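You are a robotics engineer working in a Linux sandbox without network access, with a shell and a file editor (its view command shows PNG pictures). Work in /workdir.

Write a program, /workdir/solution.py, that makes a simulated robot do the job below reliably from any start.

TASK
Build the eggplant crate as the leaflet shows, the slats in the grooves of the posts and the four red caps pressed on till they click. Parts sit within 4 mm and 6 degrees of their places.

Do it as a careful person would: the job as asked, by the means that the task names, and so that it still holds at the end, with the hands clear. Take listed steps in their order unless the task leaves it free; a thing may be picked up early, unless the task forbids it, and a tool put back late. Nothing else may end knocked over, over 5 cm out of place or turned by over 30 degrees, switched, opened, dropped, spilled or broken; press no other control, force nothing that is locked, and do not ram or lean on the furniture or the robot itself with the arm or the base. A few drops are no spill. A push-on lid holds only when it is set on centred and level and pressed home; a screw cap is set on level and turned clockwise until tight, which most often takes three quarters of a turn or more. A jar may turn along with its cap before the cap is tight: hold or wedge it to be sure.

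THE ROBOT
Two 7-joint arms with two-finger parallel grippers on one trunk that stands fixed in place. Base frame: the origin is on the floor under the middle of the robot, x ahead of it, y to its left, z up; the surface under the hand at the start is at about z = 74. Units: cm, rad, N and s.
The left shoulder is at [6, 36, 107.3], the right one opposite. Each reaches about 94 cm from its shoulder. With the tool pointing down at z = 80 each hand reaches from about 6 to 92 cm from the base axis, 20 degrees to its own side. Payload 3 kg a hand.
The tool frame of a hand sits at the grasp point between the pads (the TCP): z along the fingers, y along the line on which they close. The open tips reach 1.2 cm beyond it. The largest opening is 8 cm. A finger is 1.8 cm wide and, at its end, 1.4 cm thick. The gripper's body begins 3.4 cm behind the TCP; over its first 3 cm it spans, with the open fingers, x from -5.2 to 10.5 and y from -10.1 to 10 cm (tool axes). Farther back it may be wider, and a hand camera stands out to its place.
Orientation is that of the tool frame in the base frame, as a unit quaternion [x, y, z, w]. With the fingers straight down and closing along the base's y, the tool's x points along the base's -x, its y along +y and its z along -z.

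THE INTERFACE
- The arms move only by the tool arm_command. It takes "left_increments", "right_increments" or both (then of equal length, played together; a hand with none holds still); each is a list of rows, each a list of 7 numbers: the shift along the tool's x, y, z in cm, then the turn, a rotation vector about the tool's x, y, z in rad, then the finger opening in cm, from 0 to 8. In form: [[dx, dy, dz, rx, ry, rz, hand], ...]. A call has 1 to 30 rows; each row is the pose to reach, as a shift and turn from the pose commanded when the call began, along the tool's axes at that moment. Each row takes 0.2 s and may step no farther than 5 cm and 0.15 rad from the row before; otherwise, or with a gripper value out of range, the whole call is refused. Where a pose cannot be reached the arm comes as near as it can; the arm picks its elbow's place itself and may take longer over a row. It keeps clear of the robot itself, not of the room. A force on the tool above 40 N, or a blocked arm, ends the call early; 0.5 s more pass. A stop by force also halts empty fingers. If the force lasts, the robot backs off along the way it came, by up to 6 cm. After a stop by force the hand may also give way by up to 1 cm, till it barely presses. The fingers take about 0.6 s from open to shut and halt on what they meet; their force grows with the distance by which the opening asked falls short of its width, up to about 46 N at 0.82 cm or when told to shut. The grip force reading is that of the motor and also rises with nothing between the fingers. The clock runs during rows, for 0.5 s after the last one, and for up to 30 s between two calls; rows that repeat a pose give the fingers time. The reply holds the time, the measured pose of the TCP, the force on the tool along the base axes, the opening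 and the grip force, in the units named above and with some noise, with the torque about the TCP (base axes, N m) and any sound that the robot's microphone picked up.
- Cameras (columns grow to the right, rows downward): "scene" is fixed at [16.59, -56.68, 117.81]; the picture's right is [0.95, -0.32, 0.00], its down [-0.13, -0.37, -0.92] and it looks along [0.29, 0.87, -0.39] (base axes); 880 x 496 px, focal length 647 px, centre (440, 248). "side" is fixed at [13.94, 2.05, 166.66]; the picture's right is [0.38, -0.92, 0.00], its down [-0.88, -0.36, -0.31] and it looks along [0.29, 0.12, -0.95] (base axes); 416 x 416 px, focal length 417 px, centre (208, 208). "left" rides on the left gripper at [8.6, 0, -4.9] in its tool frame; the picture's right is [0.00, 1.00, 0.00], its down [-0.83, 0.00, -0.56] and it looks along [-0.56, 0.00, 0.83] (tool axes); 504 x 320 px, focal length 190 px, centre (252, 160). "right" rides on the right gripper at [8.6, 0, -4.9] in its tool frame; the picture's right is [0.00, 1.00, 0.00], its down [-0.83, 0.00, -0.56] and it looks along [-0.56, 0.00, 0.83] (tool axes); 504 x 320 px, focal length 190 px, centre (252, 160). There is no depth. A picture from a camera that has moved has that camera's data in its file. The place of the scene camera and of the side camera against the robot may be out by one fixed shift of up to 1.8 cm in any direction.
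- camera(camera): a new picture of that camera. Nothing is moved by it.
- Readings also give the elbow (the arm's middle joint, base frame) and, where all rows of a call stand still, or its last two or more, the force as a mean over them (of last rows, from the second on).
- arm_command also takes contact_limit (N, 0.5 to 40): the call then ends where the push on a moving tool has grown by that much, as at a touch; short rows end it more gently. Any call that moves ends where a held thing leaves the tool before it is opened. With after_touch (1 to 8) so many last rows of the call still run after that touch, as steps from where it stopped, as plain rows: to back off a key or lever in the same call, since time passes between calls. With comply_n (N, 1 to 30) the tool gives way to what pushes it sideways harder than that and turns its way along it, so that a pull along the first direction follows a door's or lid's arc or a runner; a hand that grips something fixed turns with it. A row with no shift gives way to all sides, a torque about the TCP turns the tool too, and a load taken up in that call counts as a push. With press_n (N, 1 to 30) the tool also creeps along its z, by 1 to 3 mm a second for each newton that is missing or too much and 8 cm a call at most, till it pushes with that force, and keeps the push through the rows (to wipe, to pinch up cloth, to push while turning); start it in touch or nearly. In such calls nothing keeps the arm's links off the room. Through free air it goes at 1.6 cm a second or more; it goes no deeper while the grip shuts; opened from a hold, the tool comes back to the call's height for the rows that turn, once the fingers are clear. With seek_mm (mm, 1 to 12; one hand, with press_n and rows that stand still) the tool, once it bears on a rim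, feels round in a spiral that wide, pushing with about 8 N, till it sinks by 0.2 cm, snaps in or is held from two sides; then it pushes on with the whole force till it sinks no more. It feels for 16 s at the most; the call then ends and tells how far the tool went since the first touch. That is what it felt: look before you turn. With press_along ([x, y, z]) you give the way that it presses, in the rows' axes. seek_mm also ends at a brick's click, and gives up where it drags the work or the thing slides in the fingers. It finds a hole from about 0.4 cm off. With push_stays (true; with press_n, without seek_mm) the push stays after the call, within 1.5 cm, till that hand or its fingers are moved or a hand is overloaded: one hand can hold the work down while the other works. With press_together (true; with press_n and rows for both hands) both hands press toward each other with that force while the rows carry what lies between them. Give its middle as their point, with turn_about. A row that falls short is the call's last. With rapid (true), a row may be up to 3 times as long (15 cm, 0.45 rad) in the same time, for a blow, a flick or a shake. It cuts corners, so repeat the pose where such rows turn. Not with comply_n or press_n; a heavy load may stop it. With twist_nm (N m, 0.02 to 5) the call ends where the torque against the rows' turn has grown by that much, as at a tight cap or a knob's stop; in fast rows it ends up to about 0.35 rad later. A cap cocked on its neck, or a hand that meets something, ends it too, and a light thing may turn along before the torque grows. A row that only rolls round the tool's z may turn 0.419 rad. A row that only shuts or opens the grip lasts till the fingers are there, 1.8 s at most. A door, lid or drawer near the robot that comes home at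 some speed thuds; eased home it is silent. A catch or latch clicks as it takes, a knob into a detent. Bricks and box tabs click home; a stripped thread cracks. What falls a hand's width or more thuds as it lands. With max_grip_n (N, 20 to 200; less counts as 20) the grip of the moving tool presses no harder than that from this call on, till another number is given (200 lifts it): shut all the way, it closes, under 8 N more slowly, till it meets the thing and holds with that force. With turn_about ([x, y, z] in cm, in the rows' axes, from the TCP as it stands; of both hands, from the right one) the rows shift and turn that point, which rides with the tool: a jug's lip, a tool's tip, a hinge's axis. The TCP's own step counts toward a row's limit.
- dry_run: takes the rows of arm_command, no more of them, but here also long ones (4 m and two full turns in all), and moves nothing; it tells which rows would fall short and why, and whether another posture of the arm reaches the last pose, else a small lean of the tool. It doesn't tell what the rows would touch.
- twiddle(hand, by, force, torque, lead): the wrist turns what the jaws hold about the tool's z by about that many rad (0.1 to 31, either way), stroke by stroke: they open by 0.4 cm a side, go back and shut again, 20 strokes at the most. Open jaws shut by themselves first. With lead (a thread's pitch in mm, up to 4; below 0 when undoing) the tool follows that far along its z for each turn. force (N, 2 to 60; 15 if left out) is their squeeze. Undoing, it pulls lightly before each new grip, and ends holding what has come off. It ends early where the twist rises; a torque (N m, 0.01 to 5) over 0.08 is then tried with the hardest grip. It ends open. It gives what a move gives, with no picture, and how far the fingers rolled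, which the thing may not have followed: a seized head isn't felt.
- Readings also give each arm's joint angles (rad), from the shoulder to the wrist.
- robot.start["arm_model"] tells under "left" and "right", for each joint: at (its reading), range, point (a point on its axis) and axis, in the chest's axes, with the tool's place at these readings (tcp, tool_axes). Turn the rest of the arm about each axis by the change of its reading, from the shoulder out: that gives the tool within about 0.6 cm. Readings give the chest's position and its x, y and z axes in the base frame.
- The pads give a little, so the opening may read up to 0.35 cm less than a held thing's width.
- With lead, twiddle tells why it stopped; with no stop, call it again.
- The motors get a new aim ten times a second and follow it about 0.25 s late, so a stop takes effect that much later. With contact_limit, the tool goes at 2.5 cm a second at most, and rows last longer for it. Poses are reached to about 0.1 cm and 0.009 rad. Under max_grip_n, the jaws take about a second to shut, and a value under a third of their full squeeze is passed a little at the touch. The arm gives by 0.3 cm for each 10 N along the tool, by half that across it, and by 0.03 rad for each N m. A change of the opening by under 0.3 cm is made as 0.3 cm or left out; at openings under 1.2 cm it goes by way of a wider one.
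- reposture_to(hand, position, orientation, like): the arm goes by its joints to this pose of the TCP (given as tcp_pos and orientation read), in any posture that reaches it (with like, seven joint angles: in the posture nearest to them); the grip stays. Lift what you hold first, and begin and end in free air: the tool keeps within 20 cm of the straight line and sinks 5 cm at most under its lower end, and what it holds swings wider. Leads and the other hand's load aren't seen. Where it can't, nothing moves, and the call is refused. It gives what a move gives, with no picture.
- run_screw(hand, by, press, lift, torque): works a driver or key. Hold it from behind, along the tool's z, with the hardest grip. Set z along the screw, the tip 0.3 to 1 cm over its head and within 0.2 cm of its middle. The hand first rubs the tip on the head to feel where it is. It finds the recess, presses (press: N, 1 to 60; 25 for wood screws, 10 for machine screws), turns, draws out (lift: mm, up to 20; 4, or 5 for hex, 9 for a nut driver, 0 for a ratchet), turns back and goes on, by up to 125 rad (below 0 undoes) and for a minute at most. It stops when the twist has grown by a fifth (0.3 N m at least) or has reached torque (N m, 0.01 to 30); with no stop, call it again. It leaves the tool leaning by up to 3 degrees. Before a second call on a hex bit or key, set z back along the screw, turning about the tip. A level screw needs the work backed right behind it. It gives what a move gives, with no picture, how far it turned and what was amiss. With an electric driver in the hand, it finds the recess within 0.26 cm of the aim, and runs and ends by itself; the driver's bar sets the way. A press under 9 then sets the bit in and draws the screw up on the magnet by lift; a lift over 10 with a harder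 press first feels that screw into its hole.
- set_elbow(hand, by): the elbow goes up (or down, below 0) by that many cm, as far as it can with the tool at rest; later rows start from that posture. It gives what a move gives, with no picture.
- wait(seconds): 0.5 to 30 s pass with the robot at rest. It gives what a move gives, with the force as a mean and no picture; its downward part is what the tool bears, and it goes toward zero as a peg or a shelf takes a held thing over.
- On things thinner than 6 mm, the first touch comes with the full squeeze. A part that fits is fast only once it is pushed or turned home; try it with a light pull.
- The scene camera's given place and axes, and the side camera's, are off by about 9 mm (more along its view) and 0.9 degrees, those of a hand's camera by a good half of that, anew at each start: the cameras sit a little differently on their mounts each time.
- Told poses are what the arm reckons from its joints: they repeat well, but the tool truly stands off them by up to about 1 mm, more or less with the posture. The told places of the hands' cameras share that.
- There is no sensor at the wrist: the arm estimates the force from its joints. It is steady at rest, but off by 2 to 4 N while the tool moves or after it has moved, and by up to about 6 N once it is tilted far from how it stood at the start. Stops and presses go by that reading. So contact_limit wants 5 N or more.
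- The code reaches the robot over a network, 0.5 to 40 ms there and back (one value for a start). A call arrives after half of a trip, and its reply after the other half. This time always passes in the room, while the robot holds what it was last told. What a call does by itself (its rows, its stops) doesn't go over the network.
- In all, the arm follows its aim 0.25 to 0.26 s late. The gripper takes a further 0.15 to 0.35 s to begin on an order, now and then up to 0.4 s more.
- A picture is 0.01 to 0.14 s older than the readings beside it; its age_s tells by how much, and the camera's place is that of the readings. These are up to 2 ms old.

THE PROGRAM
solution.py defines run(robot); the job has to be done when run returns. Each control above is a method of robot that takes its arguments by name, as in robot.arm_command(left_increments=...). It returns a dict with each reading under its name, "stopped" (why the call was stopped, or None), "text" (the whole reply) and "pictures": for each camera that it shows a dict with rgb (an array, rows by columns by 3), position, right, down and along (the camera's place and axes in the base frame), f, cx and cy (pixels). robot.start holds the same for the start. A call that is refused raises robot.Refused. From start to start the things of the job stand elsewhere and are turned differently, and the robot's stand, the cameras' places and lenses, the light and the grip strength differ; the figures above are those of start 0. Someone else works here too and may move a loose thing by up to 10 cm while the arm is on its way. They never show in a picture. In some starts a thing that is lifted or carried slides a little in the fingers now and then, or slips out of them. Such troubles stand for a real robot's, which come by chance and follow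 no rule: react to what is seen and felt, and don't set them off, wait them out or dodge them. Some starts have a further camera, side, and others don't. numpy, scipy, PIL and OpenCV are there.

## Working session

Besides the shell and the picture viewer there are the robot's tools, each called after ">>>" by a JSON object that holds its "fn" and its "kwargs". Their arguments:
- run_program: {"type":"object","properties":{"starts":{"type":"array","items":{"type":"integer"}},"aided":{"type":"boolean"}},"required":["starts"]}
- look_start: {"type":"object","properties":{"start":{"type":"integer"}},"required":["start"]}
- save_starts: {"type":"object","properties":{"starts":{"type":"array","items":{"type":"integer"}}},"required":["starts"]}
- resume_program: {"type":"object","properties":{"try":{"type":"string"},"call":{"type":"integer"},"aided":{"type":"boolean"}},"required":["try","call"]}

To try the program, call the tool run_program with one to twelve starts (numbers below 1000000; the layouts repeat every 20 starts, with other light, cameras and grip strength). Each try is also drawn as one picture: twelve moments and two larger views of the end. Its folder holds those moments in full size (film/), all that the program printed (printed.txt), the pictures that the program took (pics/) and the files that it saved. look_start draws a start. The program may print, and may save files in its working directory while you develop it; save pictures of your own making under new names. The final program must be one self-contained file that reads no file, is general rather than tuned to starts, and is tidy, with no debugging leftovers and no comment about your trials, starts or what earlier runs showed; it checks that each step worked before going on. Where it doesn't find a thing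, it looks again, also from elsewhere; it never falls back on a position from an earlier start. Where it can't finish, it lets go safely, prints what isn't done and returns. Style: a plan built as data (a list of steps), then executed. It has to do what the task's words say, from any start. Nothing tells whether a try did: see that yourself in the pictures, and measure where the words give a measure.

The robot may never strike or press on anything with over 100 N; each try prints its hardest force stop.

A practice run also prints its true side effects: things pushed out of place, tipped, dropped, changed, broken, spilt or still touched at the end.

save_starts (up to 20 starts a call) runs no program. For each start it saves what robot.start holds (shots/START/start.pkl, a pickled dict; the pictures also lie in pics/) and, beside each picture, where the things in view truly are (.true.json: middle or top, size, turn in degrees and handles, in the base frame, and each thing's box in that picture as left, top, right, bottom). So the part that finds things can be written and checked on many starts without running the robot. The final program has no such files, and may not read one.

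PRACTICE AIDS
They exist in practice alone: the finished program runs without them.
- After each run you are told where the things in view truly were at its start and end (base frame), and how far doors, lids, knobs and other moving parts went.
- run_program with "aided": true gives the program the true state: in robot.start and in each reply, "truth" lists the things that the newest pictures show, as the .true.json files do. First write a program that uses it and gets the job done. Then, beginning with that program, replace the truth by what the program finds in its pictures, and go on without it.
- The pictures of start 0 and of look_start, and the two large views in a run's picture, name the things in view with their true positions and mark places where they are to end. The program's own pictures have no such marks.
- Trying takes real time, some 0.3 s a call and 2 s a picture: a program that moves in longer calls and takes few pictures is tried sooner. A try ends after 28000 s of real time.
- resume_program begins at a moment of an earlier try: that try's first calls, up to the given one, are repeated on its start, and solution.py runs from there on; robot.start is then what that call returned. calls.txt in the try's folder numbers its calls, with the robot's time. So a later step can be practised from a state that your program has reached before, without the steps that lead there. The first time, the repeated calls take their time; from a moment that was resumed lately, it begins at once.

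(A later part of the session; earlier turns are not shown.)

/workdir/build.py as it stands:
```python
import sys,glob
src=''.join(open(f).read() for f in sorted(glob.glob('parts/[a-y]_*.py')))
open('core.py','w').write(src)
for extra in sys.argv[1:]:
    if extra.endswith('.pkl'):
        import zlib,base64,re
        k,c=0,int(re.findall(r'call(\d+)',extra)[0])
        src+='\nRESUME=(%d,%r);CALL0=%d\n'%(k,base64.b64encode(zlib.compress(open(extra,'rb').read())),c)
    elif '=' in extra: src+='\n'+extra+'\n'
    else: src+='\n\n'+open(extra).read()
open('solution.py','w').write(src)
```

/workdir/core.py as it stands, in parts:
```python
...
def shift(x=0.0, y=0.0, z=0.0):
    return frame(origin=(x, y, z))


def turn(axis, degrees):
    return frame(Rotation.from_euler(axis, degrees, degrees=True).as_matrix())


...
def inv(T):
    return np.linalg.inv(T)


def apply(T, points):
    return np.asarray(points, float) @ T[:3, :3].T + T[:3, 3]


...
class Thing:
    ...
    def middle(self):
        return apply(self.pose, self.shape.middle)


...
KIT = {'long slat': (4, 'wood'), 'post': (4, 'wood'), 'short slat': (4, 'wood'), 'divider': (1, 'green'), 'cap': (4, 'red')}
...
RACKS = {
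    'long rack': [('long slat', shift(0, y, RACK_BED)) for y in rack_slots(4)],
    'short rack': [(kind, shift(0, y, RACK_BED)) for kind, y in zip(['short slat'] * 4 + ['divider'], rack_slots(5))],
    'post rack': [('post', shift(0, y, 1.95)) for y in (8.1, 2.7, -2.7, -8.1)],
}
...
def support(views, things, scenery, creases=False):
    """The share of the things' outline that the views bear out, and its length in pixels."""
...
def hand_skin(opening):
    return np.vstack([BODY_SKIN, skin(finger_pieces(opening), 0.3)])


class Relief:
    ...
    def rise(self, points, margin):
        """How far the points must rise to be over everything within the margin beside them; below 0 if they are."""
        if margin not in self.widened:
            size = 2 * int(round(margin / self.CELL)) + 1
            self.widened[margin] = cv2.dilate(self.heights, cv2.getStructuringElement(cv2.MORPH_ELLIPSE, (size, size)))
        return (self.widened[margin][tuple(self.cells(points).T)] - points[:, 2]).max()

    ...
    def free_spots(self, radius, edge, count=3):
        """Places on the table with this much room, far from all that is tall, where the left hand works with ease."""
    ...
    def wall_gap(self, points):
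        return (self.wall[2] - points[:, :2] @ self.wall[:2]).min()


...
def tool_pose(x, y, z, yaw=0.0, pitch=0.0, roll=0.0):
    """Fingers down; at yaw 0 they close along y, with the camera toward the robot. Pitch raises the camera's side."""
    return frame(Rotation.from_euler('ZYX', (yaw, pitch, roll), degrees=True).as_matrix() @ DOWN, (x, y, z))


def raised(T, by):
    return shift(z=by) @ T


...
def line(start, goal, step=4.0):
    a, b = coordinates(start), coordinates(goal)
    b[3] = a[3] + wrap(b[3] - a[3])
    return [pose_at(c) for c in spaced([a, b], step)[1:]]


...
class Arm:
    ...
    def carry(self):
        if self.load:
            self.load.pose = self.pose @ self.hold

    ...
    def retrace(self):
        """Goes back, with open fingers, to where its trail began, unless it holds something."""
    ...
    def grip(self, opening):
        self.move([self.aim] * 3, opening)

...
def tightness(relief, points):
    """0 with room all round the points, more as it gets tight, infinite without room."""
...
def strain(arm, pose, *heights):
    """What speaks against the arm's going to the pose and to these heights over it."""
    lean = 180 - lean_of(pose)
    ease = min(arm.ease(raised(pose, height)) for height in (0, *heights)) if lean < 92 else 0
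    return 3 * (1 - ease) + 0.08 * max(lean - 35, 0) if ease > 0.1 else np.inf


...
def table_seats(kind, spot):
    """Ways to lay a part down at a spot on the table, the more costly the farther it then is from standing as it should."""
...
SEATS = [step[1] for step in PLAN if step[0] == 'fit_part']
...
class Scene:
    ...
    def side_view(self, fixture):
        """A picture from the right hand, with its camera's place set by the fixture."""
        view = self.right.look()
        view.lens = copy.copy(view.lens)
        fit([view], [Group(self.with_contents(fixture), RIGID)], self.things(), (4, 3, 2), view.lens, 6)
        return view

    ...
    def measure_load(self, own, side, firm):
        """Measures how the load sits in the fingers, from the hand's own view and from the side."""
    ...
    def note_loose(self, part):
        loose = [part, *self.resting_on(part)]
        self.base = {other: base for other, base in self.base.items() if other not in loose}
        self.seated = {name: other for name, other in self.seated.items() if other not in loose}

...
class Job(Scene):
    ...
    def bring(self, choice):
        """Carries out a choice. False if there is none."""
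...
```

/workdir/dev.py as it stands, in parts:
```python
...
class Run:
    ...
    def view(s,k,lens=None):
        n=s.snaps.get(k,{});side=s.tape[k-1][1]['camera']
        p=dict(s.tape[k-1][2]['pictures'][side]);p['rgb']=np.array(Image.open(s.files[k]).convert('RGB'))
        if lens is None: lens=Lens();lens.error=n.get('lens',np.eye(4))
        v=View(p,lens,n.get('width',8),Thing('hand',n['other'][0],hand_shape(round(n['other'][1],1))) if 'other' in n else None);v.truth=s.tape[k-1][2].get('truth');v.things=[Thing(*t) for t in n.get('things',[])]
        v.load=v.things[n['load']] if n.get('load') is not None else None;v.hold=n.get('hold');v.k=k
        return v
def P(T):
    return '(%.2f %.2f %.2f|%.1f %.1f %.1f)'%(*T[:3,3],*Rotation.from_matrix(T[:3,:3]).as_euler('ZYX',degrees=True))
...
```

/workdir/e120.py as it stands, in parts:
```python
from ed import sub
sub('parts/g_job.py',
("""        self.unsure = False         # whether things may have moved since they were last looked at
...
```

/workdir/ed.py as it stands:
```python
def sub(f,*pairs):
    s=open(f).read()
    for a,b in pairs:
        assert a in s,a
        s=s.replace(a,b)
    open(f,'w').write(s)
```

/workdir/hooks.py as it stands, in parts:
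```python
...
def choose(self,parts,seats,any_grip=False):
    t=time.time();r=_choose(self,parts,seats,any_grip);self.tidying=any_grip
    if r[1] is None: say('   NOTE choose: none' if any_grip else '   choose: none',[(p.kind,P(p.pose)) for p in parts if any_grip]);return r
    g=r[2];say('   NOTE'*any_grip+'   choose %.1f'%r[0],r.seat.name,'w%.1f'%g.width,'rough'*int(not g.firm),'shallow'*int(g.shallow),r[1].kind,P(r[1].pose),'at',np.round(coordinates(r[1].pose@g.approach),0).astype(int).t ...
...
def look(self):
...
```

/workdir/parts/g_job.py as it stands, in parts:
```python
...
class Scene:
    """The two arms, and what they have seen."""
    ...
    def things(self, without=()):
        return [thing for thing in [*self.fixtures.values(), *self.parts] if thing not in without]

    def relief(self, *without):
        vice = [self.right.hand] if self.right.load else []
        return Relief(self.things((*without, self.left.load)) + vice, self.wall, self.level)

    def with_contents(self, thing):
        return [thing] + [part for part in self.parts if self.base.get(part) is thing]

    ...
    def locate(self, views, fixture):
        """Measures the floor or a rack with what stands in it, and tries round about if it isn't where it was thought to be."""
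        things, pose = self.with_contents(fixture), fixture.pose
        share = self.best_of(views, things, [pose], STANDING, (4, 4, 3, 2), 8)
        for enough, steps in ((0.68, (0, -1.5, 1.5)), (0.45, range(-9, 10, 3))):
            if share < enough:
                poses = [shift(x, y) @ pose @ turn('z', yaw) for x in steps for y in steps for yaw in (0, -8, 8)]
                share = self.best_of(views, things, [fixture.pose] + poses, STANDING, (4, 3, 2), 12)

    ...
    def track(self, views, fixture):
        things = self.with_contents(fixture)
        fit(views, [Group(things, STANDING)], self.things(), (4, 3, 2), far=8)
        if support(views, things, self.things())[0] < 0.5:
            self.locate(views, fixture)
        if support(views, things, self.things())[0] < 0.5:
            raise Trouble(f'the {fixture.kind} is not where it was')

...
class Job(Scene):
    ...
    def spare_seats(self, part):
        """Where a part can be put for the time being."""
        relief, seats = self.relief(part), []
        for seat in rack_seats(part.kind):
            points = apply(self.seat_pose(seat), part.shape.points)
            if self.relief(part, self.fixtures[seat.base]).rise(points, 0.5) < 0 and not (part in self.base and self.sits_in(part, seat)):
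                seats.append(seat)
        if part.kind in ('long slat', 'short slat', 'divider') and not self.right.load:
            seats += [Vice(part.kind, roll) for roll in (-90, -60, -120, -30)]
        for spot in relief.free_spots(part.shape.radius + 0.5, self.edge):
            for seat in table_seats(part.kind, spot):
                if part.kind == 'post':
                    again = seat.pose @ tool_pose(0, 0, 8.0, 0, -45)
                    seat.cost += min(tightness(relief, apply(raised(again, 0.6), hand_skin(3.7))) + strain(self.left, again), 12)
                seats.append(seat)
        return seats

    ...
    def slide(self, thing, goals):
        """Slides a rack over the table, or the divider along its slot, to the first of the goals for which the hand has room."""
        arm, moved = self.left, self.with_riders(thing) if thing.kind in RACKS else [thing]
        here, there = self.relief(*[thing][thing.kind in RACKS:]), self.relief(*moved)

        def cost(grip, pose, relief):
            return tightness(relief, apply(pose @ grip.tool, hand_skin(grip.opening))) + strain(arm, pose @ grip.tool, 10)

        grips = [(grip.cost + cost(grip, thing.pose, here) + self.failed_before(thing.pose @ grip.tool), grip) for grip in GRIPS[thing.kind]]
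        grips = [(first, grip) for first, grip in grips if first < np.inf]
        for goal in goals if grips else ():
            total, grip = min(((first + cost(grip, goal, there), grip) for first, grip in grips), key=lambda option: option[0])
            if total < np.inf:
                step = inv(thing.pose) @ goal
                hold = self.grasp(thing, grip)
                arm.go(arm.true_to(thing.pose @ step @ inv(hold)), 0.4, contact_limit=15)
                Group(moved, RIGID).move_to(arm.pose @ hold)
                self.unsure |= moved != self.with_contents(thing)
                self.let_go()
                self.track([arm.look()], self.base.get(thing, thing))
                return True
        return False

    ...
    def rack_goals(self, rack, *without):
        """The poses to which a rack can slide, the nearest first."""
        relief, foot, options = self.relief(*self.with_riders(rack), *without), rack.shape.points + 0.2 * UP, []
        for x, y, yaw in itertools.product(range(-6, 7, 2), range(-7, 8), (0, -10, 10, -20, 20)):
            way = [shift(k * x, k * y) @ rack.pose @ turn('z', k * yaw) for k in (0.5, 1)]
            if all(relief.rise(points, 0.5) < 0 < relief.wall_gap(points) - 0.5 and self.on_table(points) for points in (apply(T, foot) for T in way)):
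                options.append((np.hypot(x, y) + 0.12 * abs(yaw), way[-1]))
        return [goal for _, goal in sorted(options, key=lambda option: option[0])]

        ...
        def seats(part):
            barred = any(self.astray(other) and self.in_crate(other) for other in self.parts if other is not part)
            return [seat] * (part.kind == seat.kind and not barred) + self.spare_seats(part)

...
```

>>> {"fn": "run_program", "kwargs": {"starts": [173,176], "aided": true}}

```text
start 173: the program ran to its end; ended at 863 s after 403 calls; force stops 0; side effects: none; picture: runs/050_start173/film.png
truly, at the start (base frame, cm): crate floor middle [65.4, 25.3, 75.6], turned -91.0 degrees; corner post middle [52.5, 35.2, 80.1], turned -94.0 degrees; corner post middle [52.1, 29.8, 80.1], turned -4.0 degrees; corner post middle [51.7, 24.4, 80.1], turned -94.0 degrees; corner post middle [51.3, 19.0, 80.1], turned 176.0 degrees; long slat middle [59.5, 51.8, 77.0], turned 0.0 degrees; short slat middle [55.0, 6.8, 77.0], turned 3.0 degrees; long slat middle [59.5, 48.4, 77.0], turned 0.0 degrees; short slat middle [55.1, 3.4, 77.0], turned 3.0 degrees; long slat middle [59.5, 45.0, 77.0], turned 0.0 degrees; short slat middle [55.3, 0.0, 77.0], turned 3.0 degrees; long slat middle [59.5, 41.6, 77.0], turned 0.0 degrees; short slat middle [55.5, -3.4, 77.0], turned 3.0 degrees; divider middle [55.7, -6.8, 78.9], turned 3.0 degrees; corner cap middle [56.3, 57.9, 74.8], turned -57.0 degrees; corner cap middle [50.3, 12.2, 74.8], turned 102.0 degrees
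truly, at the end (base frame, cm): crate floor middle [65.5, 25.4, 75.6], turned -91.0 degrees; corner post middle [71.5, 15.7, 80.0], turned 89.0 degrees; corner post middle [59.1, 16.0, 80.0], turned -2.0 degrees; corner post middle [59.6, 35.0, 80.0], turned -91.0 degrees; corner post middle [72.0, 34.7, 80.0], turned 179.0 degrees; long slat middle [59.3, 25.6, 78.0], turned -91.0 degrees; short slat middle [65.8, 34.9, 78.0], turned -1.0 degrees; long slat middle [71.7, 25.3, 78.0], turned -91.0 degrees; short slat middle [65.4, 15.9, 78.0], turned -1.0 degrees; long slat middle [71.7, 25.2, 82.4], turned -91.0 degrees; short slat middle [65.8, 34.9, 82.4], turned -1.0 degrees; long slat middle [59.4, 25.6, 82.4], turned -92.0 degrees; short slat middle [65.4, 15.9, 82.4], turned -1.0 degrees; divider middle [65.5, 25.4, 79.9], turned -1.0 degrees; corner cap middle [71.5, 15.7, 85.6], turned -93.0 degrees; corner cap middle [59.1, 16.0, 85.6], turned 88.0 degrees
time 1150

start 176: the program ran to its end; ended at 1056 s after 520 calls; force stops 0; side effects: none; picture: runs/050_start176/film.png
truly, at the start (base frame, cm): crate floor middle [63.3, 18.9, 75.6], turned -89.0 degrees; corner post middle [51.5, 28.8, 80.1], turned -90.0 degrees; corner post middle [51.5, 23.4, 80.1], turned 0.0 degrees; corner post middle [51.5, 18.0, 80.1], turned -90.0 degrees; corner post middle [51.5, 12.6, 80.1], turned -180.0 degrees; long slat middle [64.5, 50.6, 77.0], turned 16.0 degrees; short slat middle [57.6, 1.2, 77.0], turned 34.0 degrees; long slat middle [65.5, 47.4, 77.0], turned 16.0 degrees; short slat middle [59.5, -1.6, 77.0], turned 34.0 degrees; long slat middle [66.4, 44.1, 77.0], turned 16.0 degrees; short slat middle [61.3, -4.4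, 77.0], turned 34.0 degrees; long slat middle [67.4, 40.8, 77.0], turned 16.0 degrees; short slat middle [63.2, -7.3, 77.0], turned 34.0 degrees; divider middle [65.1, -10.1, 78.9], turned 34.0 degrees; corner cap middle [50.2, 46.6, 74.8], turned 43.0 degrees; corner cap middle [45.1, 6.9, 74.8], turned 51.0 degrees
truly, at the end (base frame, cm): crate floor middle [63.6, 18.9, 75.6], turned -89.0 degrees; corner post middle [57.4, 28.3, 80.0], turned -89.0 degrees; corner post middle [57.6, 9.3, 80.0], turned 0.0 degrees; corner post middle [69.8, 28.4, 80.0], turned -179.0 degrees; corner post middle [70.0, 9.4, 80.0], turned 90.0 degrees; long slat middle [57.5, 18.8, 82.4], turned -89.0 degrees; short slat middle [63.8, 9.4, 78.0], turned 1.0 degrees; long slat middle [69.9, 18.9, 82.4], turned -90.0 degrees; short slat middle [63.7, 28.4, 78.0], turned 1.0 degrees; long slat middle [57.5, 18.8, 78.0], turned -90.0 degrees; short slat middle [63.8, 9.3, 82.4], turned 1.0 degrees; long slat middle [69.9, 19.0, 78.0], turned -89.0 degrees; short slat middle [63.7, 28.4, 82.4], turned 1.0 degrees; divider middle [63.7, 18.9, 79.9], turned 0.0 degrees; corner cap middle [69.8, 28.4, 85.6], turned 0.0 degrees; corner cap middle [57.6, 9.3, 85.6], turned 91.0 degrees
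Mishap: the long slat slipped out of the fingers
time 1392
```

```bash
cd /workdir && ls runs/050_start173/*.pkl runs/050_start176/*.pkl | grep -E "_05_|_13_|_14_"; grep -A1 "== fit_part ('long slat', -1, 0)" runs/050_start173/log.txt | cut -c1-250; cat > exp3.py <<'E'
_sv=Job.survey;ONCE=[1]
def survey(self):
    if ONCE:
        ONCE.pop();JOB[0]=self;seat=SEATS[4];arm=self.left;self.unsure=False
        ch=self.choose([p for p in self.parts if p.kind=='long slat'],[seat])
        arm.load,arm.hold,arm.opening,self.firm=ch.part,inv(ch.grip.tool),0,True;self.note_loose(ch.part);arm.carry()
        self.measure_load(arm.look(),self.side_view(self.fixtures['floor']),True);self.right.retrace()
        self.bring(ch)
Job.survey=survey
PLAN=PLAN[:7]+[('clear_hands',)]
E
python build.py hooks.py runs/050_start173/state_05_*.pkl "REREAD=True" exp3.py
```

```text
runs/050_start173/state_05_call123.pkl
runs/050_start173/state_13_call301.pkl
runs/050_start173/state_14_call320.pkl
runs/050_start176/state_05_call134.pkl
runs/050_start176/state_13_call397.pkl
runs/050_start176/state_14_call416.pkl
== fit_part ('long slat', -1, 0) #123 t 319
   choose 2.4 ('long slat', -1, 0) w0.7   long slat (59.55 51.94 74.80|-0.0 0.2 0.1) at [58, 52, 78, 0, 0, 15] put [59, 28, 79, -92, 15, 0] open 1.9 1.3s
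```

>>> {"fn": "resume_program", "kwargs": {"try": "047_start173", "call": 144, "aided": true}}

```text
start 173: the program ran to its end; ended at 1039 s after 315 calls; force stops 0; side effects: none; picture: runs/051_start173/film.png
truly, at the start (base frame, cm): crate floor middle [65.4, 25.3, 75.6], turned -91.0 degrees; corner post middle [52.5, 35.2, 80.1], turned -94.0 degrees; corner post middle [52.1, 29.8, 80.1], turned -4.0 degrees; corner post middle [51.7, 24.4, 80.1], turned -94.0 degrees; corner post middle [51.3, 19.0, 80.1], turned 176.0 degrees; long slat middle [59.5, 51.8, 77.0], turned 0.0 degrees; short slat middle [55.0, 6.8, 77.0], turned 3.0 degrees; long slat middle [59.5, 48.4, 77.0], turned 0.0 degrees; short slat middle [55.1, 3.4, 77.0], turned 3.0 degrees; long slat middle [59.5, 45.0, 77.0], turned 0.0 degrees; short slat middle [55.3, 0.0, 77.0], turned 3.0 degrees; long slat middle [59.5, 41.6, 77.0], turned 0.0 degrees; short slat middle [55.5, -3.4, 77.0], turned 3.0 degrees; divider middle [55.7, -6.8, 78.9], turned 3.0 degrees; corner cap middle [56.3, 57.9, 74.8], turned -57.0 degrees; corner cap middle [50.3, 12.2, 74.8], turned 102.0 degrees
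truly, at the end (base frame, cm): crate floor middle [72.3, 31.8, 75.6], turned -89.0 degrees; corner post middle [78.6, 22.3, 80.0], turned 91.0 degrees; corner post middle [66.2, 21.8, 80.1], turned 1.0 degrees; corner post middle [65.9, 41.6, 80.1], turned -89.0 degrees; corner post middle [78.3, 41.3, 80.0], turned -179.0 degrees; long slat middle [64.9, 54.5, 77.0], turned 12.0 degrees; short slat middle [55.0, 6.8, 77.0], turned 3.0 degrees; long slat middle [65.7, 32.1, 80.6], turned -91.0 degrees; short slat middle [55.1, 3.4, 77.0], turned 3.0 degrees; long slat middle [66.0, 47.8, 77.0], turned 12.0 degrees; short slat middle [55.3, 0.0, 77.0], turned 3.0 degrees; long slat middle [66.2, 44.4, 77.0], turned 12.0 degrees; short slat middle [55.5, -3.4, 77.0], turned 3.0 degrees; divider middle [55.7, -6.8, 78.9], turned 3.0 degrees; corner cap middle [56.3, 57.9, 74.8], turned -57.0 degrees; corner cap middle [48.9, 9.6, 74.8], turned 92.0 degrees
Mishap: a post does not show in its socket
Mishap: a post does not show in its socket
Mishap: there is no place to put the long slat
Mishap: there is no place to put the long slat
Mishap: there is no place to put the long slat
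Mishap: there is no place to put the long slat
Mishap: there is no place to put the long slat
Mishap: there is no place to put the long slat
Mishap: there is no place to put the long slat
Mishap: there is no place to put the long slat
Not done: long slat, long slat, short slat, short slat, long slat, long slat, short slat, short slat, divider, cap, cap, cap, cap
time 1453
```

```bash
cd /workdir && grep -E "^==|!!|NOTE|choose|truth" runs/051_start173/log.txt | grep -v "LOAD" | cut -c1-210 | head -70
```

```text
   choose 2.4 ('long slat', -1, 0) w0.7   long slat (59.55 51.94 74.80|-0.0 0.2 0.1) at [58, 52, 78, 0, 0, 15] put [59, 28, 79, -92, 15, 0] open 1.9 2.2s
== recover #9 t 346
== take_stock #23 t 390
   NOTE stock: missing [] astray [('post', [52.3, 38.7, 76.4], 90)]
== fit_part ('post', -1, -1) #79 t 538
   NOTE choose: none [('post', '(56.41 38.71 76.41|-90.1 40.9 90.1)')]
== drag post  #79 t 539
== unbuild post #79 t 540
== pull_away post #79 t 541
== slide long rack  #79 t 541
     truth #89 OFF crate floor [72.2, 32.4, 75.6] d[7.6, 6.0, 0.0] tilt 0; OFF corner post [78.1, 22.7, 80.0] d[7.5, 5.9, 0.2] tilt 0; OFF corner post [65.7, 23.0, 80.0] d[-4.9, 6.2, 0.2] tilt 0; OFF corner pos
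== take_stock #89 t 598
   NOTE stock: missing [] astray [('post', [54.7, 39.3, 75.2], 90)]
   NOTE   choose 22.4 table w2.4 rough shallow post (58.81 39.21 75.22|-91.0 -0.6 90.1) at [56, 39, 77, 7, -2, 10] put [49, 51, 77, 0, 0, 10] open 3.7 1.4s
== take_stock #140 t 892
   NOTE stock: missing [] astray [('post', [47.5, 51.1, 75.2], 90)]
   NOTE   choose 7.0 rack w2.4   post (51.63 51.12 75.20|-89.9 -0.5 90.0) at [45, 51, 76, -179, -1, -50] put [53, 16, 83, 176, 3, 40] open 3.7 1.7s
== take_stock #215 t 1158
   NOTE stock: missing [] astray []
   choose 0.0 ('post', -1, -1) w2.4   post (52.40 14.05 75.92|-94.4 -0.0 -0.2) at [52, 14, 84, -4, 0, 5] put [66, 42, 84, -1, 0, 5] open 4.0 0.1s
== fit_part ('long slat', -1, 0) #266 t 1264
   choose: none []
== shift_divider  ('long slat', -1, 0)  #266 t 1266
== shift_rack long rack  #266 t 1266
== slide long rack  #266 t 1266
   NOTE choose: none [('long slat', '(64.12 55.93 74.77|19.1 -0.0 0.3)')]
   NOTE   choose 11.0 right hand w0.7   long slat (65.18 52.69 74.75|19.4 0.1 0.2) at [58, 50, 78, 11, -2, 10] put [46, 18, 100, -87, 10, -30] open 2.0 1.5s
== hand_over right hand  #273 t 1290
   NOTE   choose 1.5 ('long slat', -1, 0) w0.7   long slat (46.96 9.92 96.82|-89.9 0.1 0.0) at [47, 15, 99, -90, 20, 0] put [66, 37, 78, -91, 20, 0] open 2.0 1.6s
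!! Trouble in fit_part a post does not show in its socket
== recover #300 t 1398
!! Trouble in recover there is no place to put the long slat
== recover #302 t 1408
!! Trouble in recover there is no place to put the long slat
== recover #303 t 1412
!! Trouble in recover there is no place to put the long slat
== recover #304 t 1415
!! Trouble in recover there is no place to put the long slat
== recover #305 t 1418
!! Trouble in recover there is no place to put the long slat
== recover #306 t 1421
!! Trouble in recover there is no place to put the long slat
== recover #307 t 1423
!! Trouble in recover there is no place to put the long slat
== recover #308 t 1426
!! Trouble in recover there is no place to put the long slat
== clear_hands #313 t 1450
```

View /workdir/runs/051_start173/film.png

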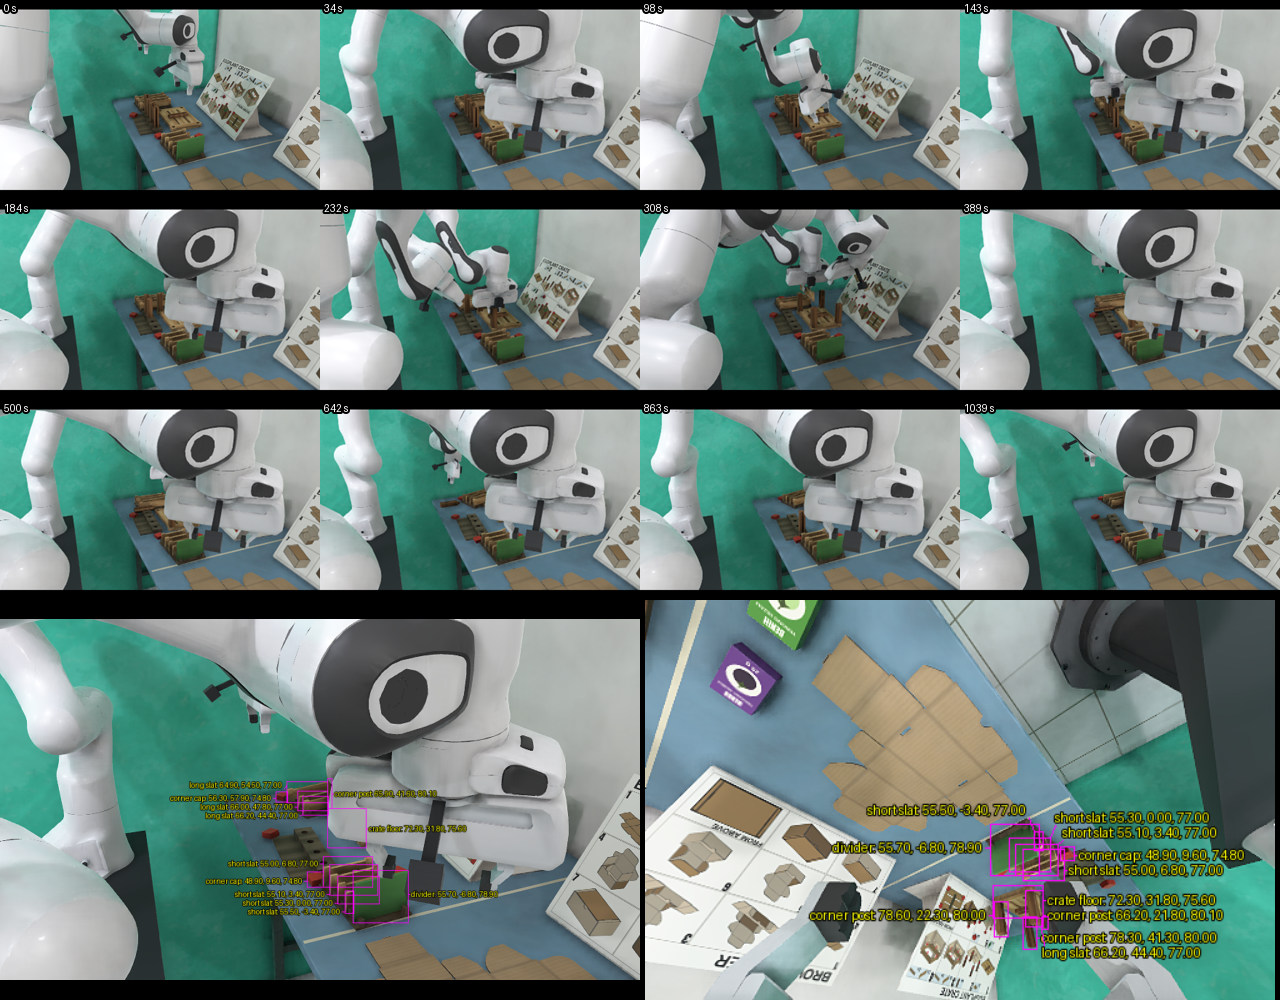

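```bash
cd /workdir && python lg.py 051 173 79 90 260 | head -30; echo; python lg.py 051 173 284 304 230 | head -40; cat lg.py | head -20
```

```text
== fit_part (post,-1,-1) #79 t 538
NOTE choose: none [(post,(56.41 38.71 76.41|-90.1 40.9 90.1))]
== drag post  #79 t 539
== unbuild post #79 t 540
== pull_away post #79 t 541
== slide long rack  #79 t 541
#82 l (67.65 39.69 81.26|89.9 10.4 0.1) w 2.97 F [-0.65,0.71,0.06] ey 37
fit #83 long rack 5 v1 (59.54 46.82 73.97|0.1 0.0 0.1) d [0.05 -0.04 -0.01|0.0 0.0 0.2] sup 0.95 1349
#84 l (67.60 39.70 76.39|89.9 10.0 -0.1) w 2.97 F [0.25,0.25,-0.42] ey 37 
#85 l (67.59 39.70 76.39|89.9 10.0 -0.1) w 0.97 F [0.15,0.34,-0.16] ey 37
#86 l (75.61 46.88 76.38|109.9 9.7 0.1) w 0.97 F [-0.56,0.45,-0.12] ey 39 
#87 l (75.61 46.88 76.38|109.9 9.7 0.1) w 2.16 F [-0.34,0.61,-0.39] ey 39
#88 l (75.60 46.90 82.32|109.9 9.7 0.1) w 2.16 F [-1.1,0.55,-0.21] ey 39
truth #89 OFF crate floor [72.2,32.4,75.6] d[7.6,6.0,0.0] tilt 0; OFF corner post [78.1,22.7,80.0] d[7.5,5.9,0.2] tilt 0; OFF corner post [65.7,23.0,80.0] d[-4.9,6.2,0.2] tilt 0; OFF corner post [54.7,39.2,75.2] d[2.4,0.5,-1.2] tilt 90; OFF corner post [78.6,4
fit #89 long rack 5 v1 (65.63 50.94 73.97|19.6 0.1 0.3) d [0.10 0.08 -0.03|0.0 -0.0 -0.4] sup 0.88 1486
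== take_stock #89 t 598
#90 l (75.62 46.91 88.40|109.9 9.7 0.1) w 2.16 F [-0.35,0.29,0.06] ey 38

#284 l (44.69 17.56 105.93|-84.9 8.5 30.5) w 1.9 F [-0.33,-1.06,0.1] ey 39
#285 r (46.98 2.02 99.00|90.1 89.9 179.9) w 0.7 F [-1.55,-2.7,-0.65] ey -46
NOTE   choose 1.5 (long slat,-1,0) w0.7   long slat (46.96 9.92 96.82|-89.9 0.1 0.0) at [47,15,99,-90,20,0] put [66,37,78,-91,20,0] open 2.0 1.6s
#287 l (46.92 14.62 104.06|-90.3 19.9 -0.0) w 1.9 F [0.61,-1.92,0.82] ey 33
best long slat (47.02 9.93 96.81|-90.3 0.1 -0.0) d [-0.01 0.06 -0.00|-0.0 -0.0 -0.4] 0.86
#289 l (47.05 14.60 99.03|-90.3 19.9 -0.2) w 1.9 F [-0.04,-1.08,0.39] ey 32 
#290 l (47.05 14.60 99.03|-90.3 19.9 -0.1) w 0.7 F [-0.09,-0.89,0.36] ey 32
#291 r (46.97 2.02 99.00|-90.0 90.0 0.0) w 2.6 F [-1.38,-2.78,-0.41] ey -46
#292 r (46.97 -9.95 99.00|-90.0 90.0 0.0) w 2.6 F [-1.76,-1.62,-0.89] ey -51
#293 r (41.94 -41.97 105.96|50.0 -9.9 0.1) w 7.99 F [-0.08,0.04,0.85] ey -49
#294 l (47.05 14.61 101.53|-90.3 19.9 -0.0) w 0.7 F [0.17,-1.76,-0.24] ey 33
#296 l (66.02 37.28 89.83|-91.3 19.7 -0.4) w 0.7 F [0.59,-1.44,0.03] ey 33
#298 r (56.32 16.11 100.22|59.7 -35.0 -0.1) w 7.99 F [-1.18,-0.99,-0.45] ey -18
truth #299 LOAD d[-0.08,-0.05,0.0] tilt 0/0.4
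fit #299 floor 5 v1 (71.90 32.10 74.00|-91.8 0.2 -0.1) d [0.40 -0.18 0.00|0.0 -0.0 -0.6] sup 0.62 1653
fit #300 floor 5 v1 (71.90 32.10 74.00|-91.8 0.2 -0.1) d [0.00 0.00 -0.00|-0.0 0.0 0.0] sup 0.65 1069 lens [1.24 -0.05 -0.58|-0.2 -0.6 1.0]
fit #300 post 1 v2 (65.99 41.81 75.84|-91.4 0.1 -0.1) d [-0.00 0.00 0.00|0.0 -0.0 0.1] sup 0.53 338
fit #300 post 1 v2 (65.41 22.82 75.79|-1.7 0.2 0.1) d [0.01 -0.01 0.00|0.0 0.0 0.2] sup 0.41 240
!! Trouble in fit_part a post does not show in its socket
== recover #300 t 1398
#301 l (65.99 37.26 92.84|-91.3 19.7 -0.4) w 0.7 F [0.89,-1.9,-0.08] ey 34
#302 r (41.85 -41.94 105.96|49.9 -10.0 0.2) w 7.99 F [0.34,-0.35,-1.45] ey -50
!! Trouble in recover there is no place to put the long slat
== recover #302 t 1408
#303 l (66.06 37.31 95.84|-91.3 19.6 -0.3) w 0.7 F [0.79,-2.22,0.78] ey 34
!! Trouble in recover there is no place to put the long slat
== recover #303 t 1412
#304 l (65.98 37.35 98.86|-91.3 19.6 -0.3) w 0.7 F [0.78,-1.48,-0.11] ey 34
!! Trouble in recover there is no place to put the long slat
== recover #304 t 1415
"""lg.py RUN START from to [width] [pattern]: log lines between two call numbers"""
import sys,glob,re
d=glob.glob('runs/%s_start%s'%tuple(sys.argv[1:3]))+glob.glob('runs/%s_start%s_*'%tuple(sys.argv[1:3]));a,b=map(int,sys.argv[3:5]);w=int(sys.argv[5]) if len(sys.argv)>5 else 170
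k=0;c=0
for l in open(d[0]+'/log.txt').read().split('Traceback')[0].splitlines():
    m=re.search(r'#(\d+)',l);k=int(m.group(1)) if m else k
    if a<=k<=b and c<70 and (len(sys.argv)<7 or re.search(sys.argv[6],l)):
        l=re.sub(r' err \[[^]]*\]','',l.strip()).replace(', ',',');l=re.sub(r'; the commanded pose.*','',l)
        l=re.sub(r"\{'contact_limit': (\d+)\} stopped in row \d+ \(\w+ hand\): the force on the tool changed.*",r'STOP\1',l);l=re.sub(r"\{'contact_limit': (\d+)\}",r'',l)
        print(l.replace("'",'')[:w]);c+=1
```

```bash
cd /workdir && cat > t115.py <<'E'
import glob,re,numpy as np,collections
V=collections.defaultdict(list)
for f in sorted(glob.glob('runs/02[5-9]*/log.txt')+glob.glob('runs/0[345]*/log.txt')):
    for l in open(f):
        m=re.match(r'\s+fit #(\d+) (floor|\w+ rack) (\d+) v1 .* d \[(.*?)\] sup (\S+) (\S+) ?(lens)?',l)
        if m and not m[7]: V[m[2]].append((float(m[5]),float(m[6]),f[5:-8],m[1],m[3],m[4]))
for k,v in V.items():
    a=np.array([x[0] for x in v]);print(k,len(a),np.percentile(a,[0,0.5,1,2,5,10,50]).round(2))
for x in sorted(V['floor'])[:16]: print(x)
E
python t115.py; grep -n "^def line" -A8 parts/*.py | cut -d- -f3-; grep -n "^STANDING\|^RIGID" parts/*.py; sed -n 105,141p parts/c_vision.py
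```

```text
short rack 534 [0.28 0.52 0.54 0.66 0.74 0.78 0.89]
floor 1976 [0.62 0.72 0.74 0.75 0.78 0.81 0.87]
post rack 310 [0.17 0.3  0.35 0.42 0.79 0.84 0.93]
long rack 441 [0.25 0.73 0.75 0.79 0.81 0.84 0.92]
(0.62, 1653.0, '051_start173', '299', '5', '0.40 -0.18 0.00|0.0 -0.0 -0.6')
(0.64, 2562.0, '026_start86', '549', '9', '0.59 0.02 0.00|-0.0 0.0 1.0')
(0.65, 1585.0, '029_start133', '942', '16', '-0.08 0.03 0.01|-0.0 -0.0 0.5')
(0.68, 1182.0, '029_start134', '103', '3', '-0.08 -0.03 -0.01|-0.0 -0.0 -0.0')
(0.69, 2701.0, '029_start133', '785', '9', '0.05 0.04 0.00|-0.0 -0.0 0.1')
(0.7, 2131.0, '027_start103', '1143', '15', '-0.05 -0.04 -0.01|-0.0 0.0 -0.1')
(0.71, 3328.0, '029_start133', '903', '14', '0.04 0.04 -0.00|0.0 -0.0 0.2')
(0.72, 1245.0, '037_start155', '868', '17', '0.04 -0.07 0.00|0.0 -0.0 -0.5')
(0.72, 2567.0, '029_start133', '622', '7', '0.01 0.01 -0.00|-0.0 0.0 -0.0')
(0.72, 3083.0, '028_start130', '652', '15', '-0.01 -0.00 -0.00|-0.0 -0.0 -0.1')
(0.72, 4442.0, '029_start133', '881', '13', '0.01 -0.00 0.02|0.0 0.0 0.1')
(0.73, 1483.0, '033_start144', '587', '15', '0.05 0.02 -0.00|-0.0 -0.0 0.3')
(0.73, 1786.0, '026_start93', '78', '2', '0.10 0.03 0.01|-0.0 0.0 -0.0')
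(0.73, 2253.0, '040_start155', '100', '16', '-0.03 0.05 0.00|0.0 -0.0 0.0')
(0.73, 2491.0, '029_start122', '285', '10', '-0.01 0.02 -0.01|0.0 -0.0 0.1')
(0.73, 2924.0, '029_start122', '617', '14', '0.01 -0.05 0.01|0.0 0.0 -0.0')
parts/e_arm.py:116:def line(start, goal, step=4.0):
    a, b = coordinates(start), coordinates(goal)
    b[3] = a[3] + wrap(b[3] - a[3])
    return [pose_at(c) for c in spaced([a, b], step)[1:]]


def arch(heights):
    """The lowest arch over a row of heights."""
    k = np.arange(len(heights))
parts/c_vision.py:181:STANDING = (2, 2, 0.02, 0.001, 0.001, 0.3)
parts/c_vision.py:184:RIGID = (1e-6,) * 6
    def search(self, reach):
        """Looks across each edge, up to reach pixels far, for the likeliest step in colour."""
        if len(self.index) == 0:
            return self
        across, slope = self.slopes(reach)
        peak = (slope[:, 1:-1] >= slope[:, :-2]) & (slope[:, 1:-1] > slope[:, 2:])
        merit = np.where(peak, np.minimum(slope[:, 1:-1], 25) * np.exp(-0.5 * (across[2:-2] / (0.6 * reach)) ** 2), 0)
        rows, best = np.arange(len(merit)), merit.argmax(1) + 1
        before, top, after = slope[rows, best - 1], slope[rows, best], slope[rows, best + 1]
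        self.offset = across[best + 1] + 0.5 * np.clip(0.5 * (before - after) / np.minimum(before - 2 * top + after, -1e-6), -0.5, 0.5)
        self.strength = np.where(merit.max(1) > 0, top, 0)
        self.weight = np.minimum(self.length / 3, 1) * np.clip((self.strength - 3) / 10, 0, 1) * self.distinct()
        return self

    def distinct(self):
        """Less than 1 where an edge runs too near another one, or its own end, to be placed well."""
        shape, factor = self.thing.shape, np.ones(len(self.index))
        i, j = cKDTree(self.pixels).query_pairs(4.0, output_type='ndarray').T
        edge, gap = shape.edge[self.index], abs(((self.pixels[i] - self.pixels[j]) * self.normals[i]).sum(1))
        crowded = (edge[i] != edge[j]) & (abs((self.normals[i] * self.normals[j]).sum(1)) > 0.9) & (gap > 0.3) & (gap < 2.5)
        factor[np.r_[i[crowded], j[crowded]]] = 0.15
        return np.where(shape.from_end[self.index] * self.scale < 1.5, 0.3, 1) * factor


def sweep(all_edges, far):
    """Shifts the edges together in the picture, by up to far pixels, to where they meet the most steps in colour."""
    all_edges = [edges for edges in all_edges if len(edges.index)]
    shifts = np.mgrid[-far:far + 1, -far:far + 1].reshape(2, -1).T
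    merit = np.zeros(len(shifts))
    for edges in all_edges:
        slope = gaussian_filter1d(np.minimum(edges.slopes(int(1.5 * far))[1], 15), 2, axis=1)
        columns = np.round(2 * edges.normals @ shifts.T).astype(int) + slope.shape[1] // 2
        merit += edges.length @ np.take_along_axis(slope, columns, 1)
    best = shifts[(merit * (1 - 0.05 * (shifts ** 2).sum(1) / far ** 2)).argmax()]
    for edges in all_edges:
        edges.pixels = edges.pixels + best
```

```bash
cd /workdir && cat > e121.py <<'E'
from ed import sub
sub('parts/g_job.py',
("""        if support(views, things, self.things())[0] < 0.5:
            self.locate(views, fixture)
""","""        if support(views, things, self.things())[0] < (0.5 if fixture.kind in RACKS else 0.72):
            self.locate(views, fixture)
"""),
("""        for enough, steps in ((0.68, (0, -1.5, 1.5)), (0.45, range(-9, 10, 3))):
            if share < enough:
                poses = [shift(x, y) @ pose @ turn('z', yaw) for x in steps for y in steps for yaw in (0, -8, 8)]
""","""        for enough, steps, yaw_step in ((0.72, (0,), 3), (0.68, (0, -1.5, 1.5), 8), (0.45, range(-9, 10, 3), 8)):
            if share < enough:
                poses = [shift(x, y) @ pose @ turn('z', yaw) for x in steps for y in steps for yaw in (0, -yaw_step, yaw_step)]
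"""),
("""        grips = [(grip.cost + cost(grip, thing.pose, here)""","""        def passes(grip, goal):
            return all(tightness(there, apply(T, hand_skin(grip.width))) < np.inf for T in line(thing.pose @ grip.tool, goal @ grip.tool, 1.0))

        grips = [(grip.cost + cost(grip, thing.pose, here)"""),
("""            total, grip = min(((first + cost(grip, goal, there), grip) for first, grip in grips), key=lambda option: option[0])
            if total < np.inf:
""","""            options = sorted(((first + cost(grip, goal, there), grip) for first, grip in grips), key=lambda option: option[0])
            grip = next((grip for total, grip in options if total < np.inf and passes(grip, goal)), None)
            if grip:
"""),
("for k in (0.5, 1)]","for k in (0.35, 0.7, 1)]"),
("""        for spot in relief.free_spots(part.shape.radius + 0.5, self.edge):
            for seat in table_seats(part.kind, spot):
                if part.kind == 'post':
                    again = seat.pose @ tool_pose(0, 0, 8.0, 0, -45)
                    seat.cost += min(tightness(relief, apply(raised(again, 0.6), hand_skin(3.7))) + strain(self.left, again), 12)
                seats.append(seat)
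""","""        for spot in [*relief.free_spots(part.shape.radius + 0.5, self.edge)] or relief.free_spots(3, self.edge, 6):
            for seat in table_seats(part.kind, spot):
                points = apply(seat.pose, part.shape.points)
                if part.kind == 'post':
                    again = seat.pose @ tool_pose(0, 0, 8.0, 0, -45)
                    seat.cost += min(tightness(relief, apply(raised(again, 0.6), hand_skin(3.7))) + strain(self.left, again), 12)
                if relief.rise(points, 0.25) < 0.1 and relief.wall_gap(points) > 0.25 and points[:, 0].min() > self.edge - 1:
                    seats.append(seat)
"""),
)
E
python e121.py && python build.py && cat > t116.py <<'E'
from dev import *
for r,k in (('051_start173',299),('026_start86',549),('029_start133',942),('029_start134',103),('029_start133',785),('027_start103',1143)):
    R=Run(r);v=R.view(k);S=Scene.__new__(Scene);T=v.things;S.things=lambda without=():T
    fl=[t for t in T if t.kind=='floor'][0];S.parts=[t for t in T if t.kind in KIT]
    S.base={t:fl for t in S.parts if t is not v.load and (abs(apply(inv(fl.pose),t.middle)[:2])<(10.5,7.2)).all() and t.middle[2]<87}
    t0=time.time();S.track([v],fl);tr=[t for t in v.truth if t['name']=='crate floor']
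    print(r,k,P(fl.pose),'%.2f'%support([v],S.with_contents(fl),T)[0],[(t['centre'],t['yaw']) for t in tr],'%.1fs'%(time.time()-t0))
E
python t116.py; python lg.py 051 173 266 273 200
```

```text
051_start173 299 (72.27 31.89 73.99|-89.3 0.2 -0.1) 0.90 [([72.3, 31.8, 75.6], -89.0)] 1.2s
026_start86 549 (53.46 13.92 74.01|-81.5 -0.1 -0.1) 0.80 [([53.4, 13.9, 75.6], -82.0)] 0.7s
029_start133 942 (65.79 25.52 74.08|89.5 -0.1 -0.0) 0.71 [([65.7, 25.4, 75.6], -91.0)] 0.7s
029_start134 103 (63.53 16.36 74.02|-87.2 -0.0 -0.0) 0.69 [([63.6, 16.4, 75.6], -87.0)] 0.2s
029_start133 785 (65.64 25.61 74.05|89.3 -0.1 0.0) 0.69 [([65.6, 25.5, 75.6], -91.0)] 0.6s
027_start103 1143 (58.29 21.33 74.04|92.9 0.0 -0.1) 0.72 [([58.3, 21.4, 75.6], -87.0)] 0.6s
fit #266 floor 4 v1 (72.09 32.50 74.00|-91.2 0.2 -0.1) d [0.00 0.00 0.00|-0.0 -0.0 0.0] sup 0.93 1467 lens [0.66 -0.22 -0.32|-0.3 -0.5 0.3]
best post (66.02 42.17 75.85|-90.7 0.2 -0.5) d [-0.05 -0.08 0.01|-0.4 0.1 0.6] 0.89
best post (66.09 42.14 75.84|-91.0 0.1 -0.1) d [-0.02 -0.01 0.00|-0.0 -0.0 0.3] 0.88
== fit_part (long slat,-1,0) #266 t 1264
choose: none []
== shift_divider  (long slat,-1,0)  #266 t 1266
== shift_rack long rack  #266 t 1266
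== slide long rack  #266 t 1266
NOTE choose: none [(long slat,(64.12 55.93 74.77|19.1 -0.0 0.3))]
NOTE   choose 11.0 right hand w0.7   long slat (65.18 52.69 74.75|19.4 0.1 0.2) at [58,50,78,11,-2,10] put [46,18,100,-87,10,-30] open 2.0 1.5s
#267 r (41.87 -41.94 105.98|50.1 -10.1 -0.0) w 7.99 F [0.58,-1.21,-0.46] ey -47
#269 l (57.84 50.05 83.30|11.2 10.1 -0.2) w 2.0 F [-0.06,0.71,-0.95] ey 37
fit #270 long rack 5 v1 (65.63 50.87 73.92|19.4 0.0 0.3) d [-0.18 -0.17 -0.02|-0.0 -0.0 -0.1] sup 0.92 1369
best long slat (65.07 52.48 74.73|19.4 0.1 0.3) d [-0.00 0.01 0.00|0.1 0.1 0.1] 0.93
#271 l (57.72 49.77 78.43|11.6 10.1 -0.4) w 2.0 F [-0.23,0.33,-0.31] ey 37 
#272 l (57.72 49.78 78.43|11.6 10.1 -0.2) w 0.7 F [-0.02,0.03,-0.66] ey 37
#273 l (57.69 49.84 80.94|11.6 10.1 -0.2) w 0.7 F [0.3,0.29,-1.4] ey 37
== hand_over right hand  #273 t 1290
```

```bash
cd /workdir && cat > t117.py <<'E'
from dev import *
R=Run('051_start173');last=None
for k in range(255,302):
    n,kw,r=R.tape[k-1];tr=r.get('truth') or []
    f=[(t['centre'],t['yaw']) for t in tr if t['name'] in('crate floor',)]
    if f and f!=last: print(k,n,f);last=f
E
python t117.py; python lg.py 051 173 273 284 170
```

```text
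255 dry_run [([72.2, 32.4, 75.6], -91.0)]
272 arm_command [([72.3, 31.8, 75.6], -89.0)]
#273 l (57.69 49.84 80.94|11.6 10.1 -0.2) w 0.7 F [0.3,0.29,-1.4] ey 37
== hand_over right hand  #273 t 1290
#275 l (46.30 17.82 100.28|-85.1 8.2 30.2) w 0.7 F [0.14,-1.77,0.37] ey 36
#276 r (46.96 -9.97 98.94|0.1 59.9 90.1) w 7.99 F [-1.76,-2.76,-0.83] ey -50
truth #277 OFF crate floor [72.3,31.8,75.6] d[0.2,-0.7,0.0] tilt 0; OFF corner post [78.6,22.3,80.0] d[0.5,-0.5,0.1] tilt 0; OFF corner post [66.2,22.2,80.0] d[0.5,-0.9,0
best long slat (48.14 10.08 97.10|-90.1 -0.4 29.8) d [-0.07 -0.01 -0.01|-0.0 -0.0 -0.0] 0.92
#279 l (46.16 17.60 100.26|-85.1 8.7 30.4) w 0.7 F [-0.75,-1.29,0.23] ey 36
#280 r (46.95 -1.90 98.93|0.4 59.9 90.3) w 2.65 F [-0.88,-3.52,-2.16] ey -48
#281 r (46.98 1.97 99.04|0.2 59.9 90.3) w 2.65 F [-1.2,-3.13,-0.65] ey -46 
#282 r (46.96 1.96 99.04|-0.5 60.0 89.2) w 0.7 F [-1.68,-2.5,-1.22] ey -46
#283 l (46.17 17.61 100.27|-84.9 8.6 30.4) w 1.9 F [-0.89,-0.56,-0.38] ey 36
#284 l (44.69 17.56 105.93|-84.9 8.5 30.5) w 1.9 F [-0.33,-1.06,0.1] ey 39
```

```bash
cd /workdir && python build.py hooks.py runs/050_start173/state_05_*.pkl "REREAD=True" exp3.py
```

```text
(no output)
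```

>>> {"fn": "resume_program", "kwargs": {"try": "047_start173", "call": 144, "aided": true}}

```text
start 173: the program ran to its end; ended at 1129 s after 381 calls; force stops 0; side effects: none; picture: runs/052_start173/film.png
truly, at the start (base frame, cm): crate floor middle [65.4, 25.3, 75.6], turned -91.0 degrees; corner post middle [52.5, 35.2, 80.1], turned -94.0 degrees; corner post middle [52.1, 29.8, 80.1], turned -4.0 degrees; corner post middle [51.7, 24.4, 80.1], turned -94.0 degrees; corner post middle [51.3, 19.0, 80.1], turned 176.0 degrees; long slat middle [59.5, 51.8, 77.0], turned 0.0 degrees; short slat middle [55.0, 6.8, 77.0], turned 3.0 degrees; long slat middle [59.5, 48.4, 77.0], turned 0.0 degrees; short slat middle [55.1, 3.4, 77.0], turned 3.0 degrees; long slat middle [59.5, 45.0, 77.0], turned 0.0 degrees; short slat middle [55.3, 0.0, 77.0], turned 3.0 degrees; long slat middle [59.5, 41.6, 77.0], turned 0.0 degrees; short slat middle [55.5, -3.4, 77.0], turned 3.0 degrees; divider middle [55.7, -6.8, 78.9], turned 3.0 degrees; corner cap middle [56.3, 57.9, 74.8], turned -57.0 degrees; corner cap middle [50.3, 12.2, 74.8], turned 102.0 degrees
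truly, at the end (base frame, cm): crate floor middle [64.0, 26.7, 75.6], turned -91.0 degrees; corner post middle [69.9, 17.1, 80.0], turned 89.0 degrees; corner post middle [57.6, 17.3, 80.0], turned -2.0 degrees; corner post middle [58.0, 36.3, 80.0], turned -91.0 degrees; corner post middle [70.3, 36.1, 80.0], turned 179.0 degrees; long slat middle [70.1, 26.6, 78.0], turned -91.0 degrees; short slat middle [55.0, 6.8, 77.0], turned 3.0 degrees; long slat middle [57.8, 26.9, 78.0], turned 89.0 degrees; short slat middle [55.1, 3.4, 77.0], turned 3.0 degrees; long slat middle [65.3, 45.8, 77.0], turned -9.0 degrees; short slat middle [55.3, 0.0, 77.0], turned 3.0 degrees; long slat middle [64.7, 42.2, 77.0], turned -9.0 degrees; short slat middle [55.5, -3.4, 77.0], turned 3.0 degrees; divider middle [55.7, -6.8, 78.9], turned 3.0 degrees; corner cap middle [56.3, 57.9, 74.8], turned -57.0 degrees; corner cap middle [50.3, 12.2, 74.8], turned 102.0 degrees
Mishap: a post does not show in its socket
Mishap: a post does not show in its socket
time 1027
```

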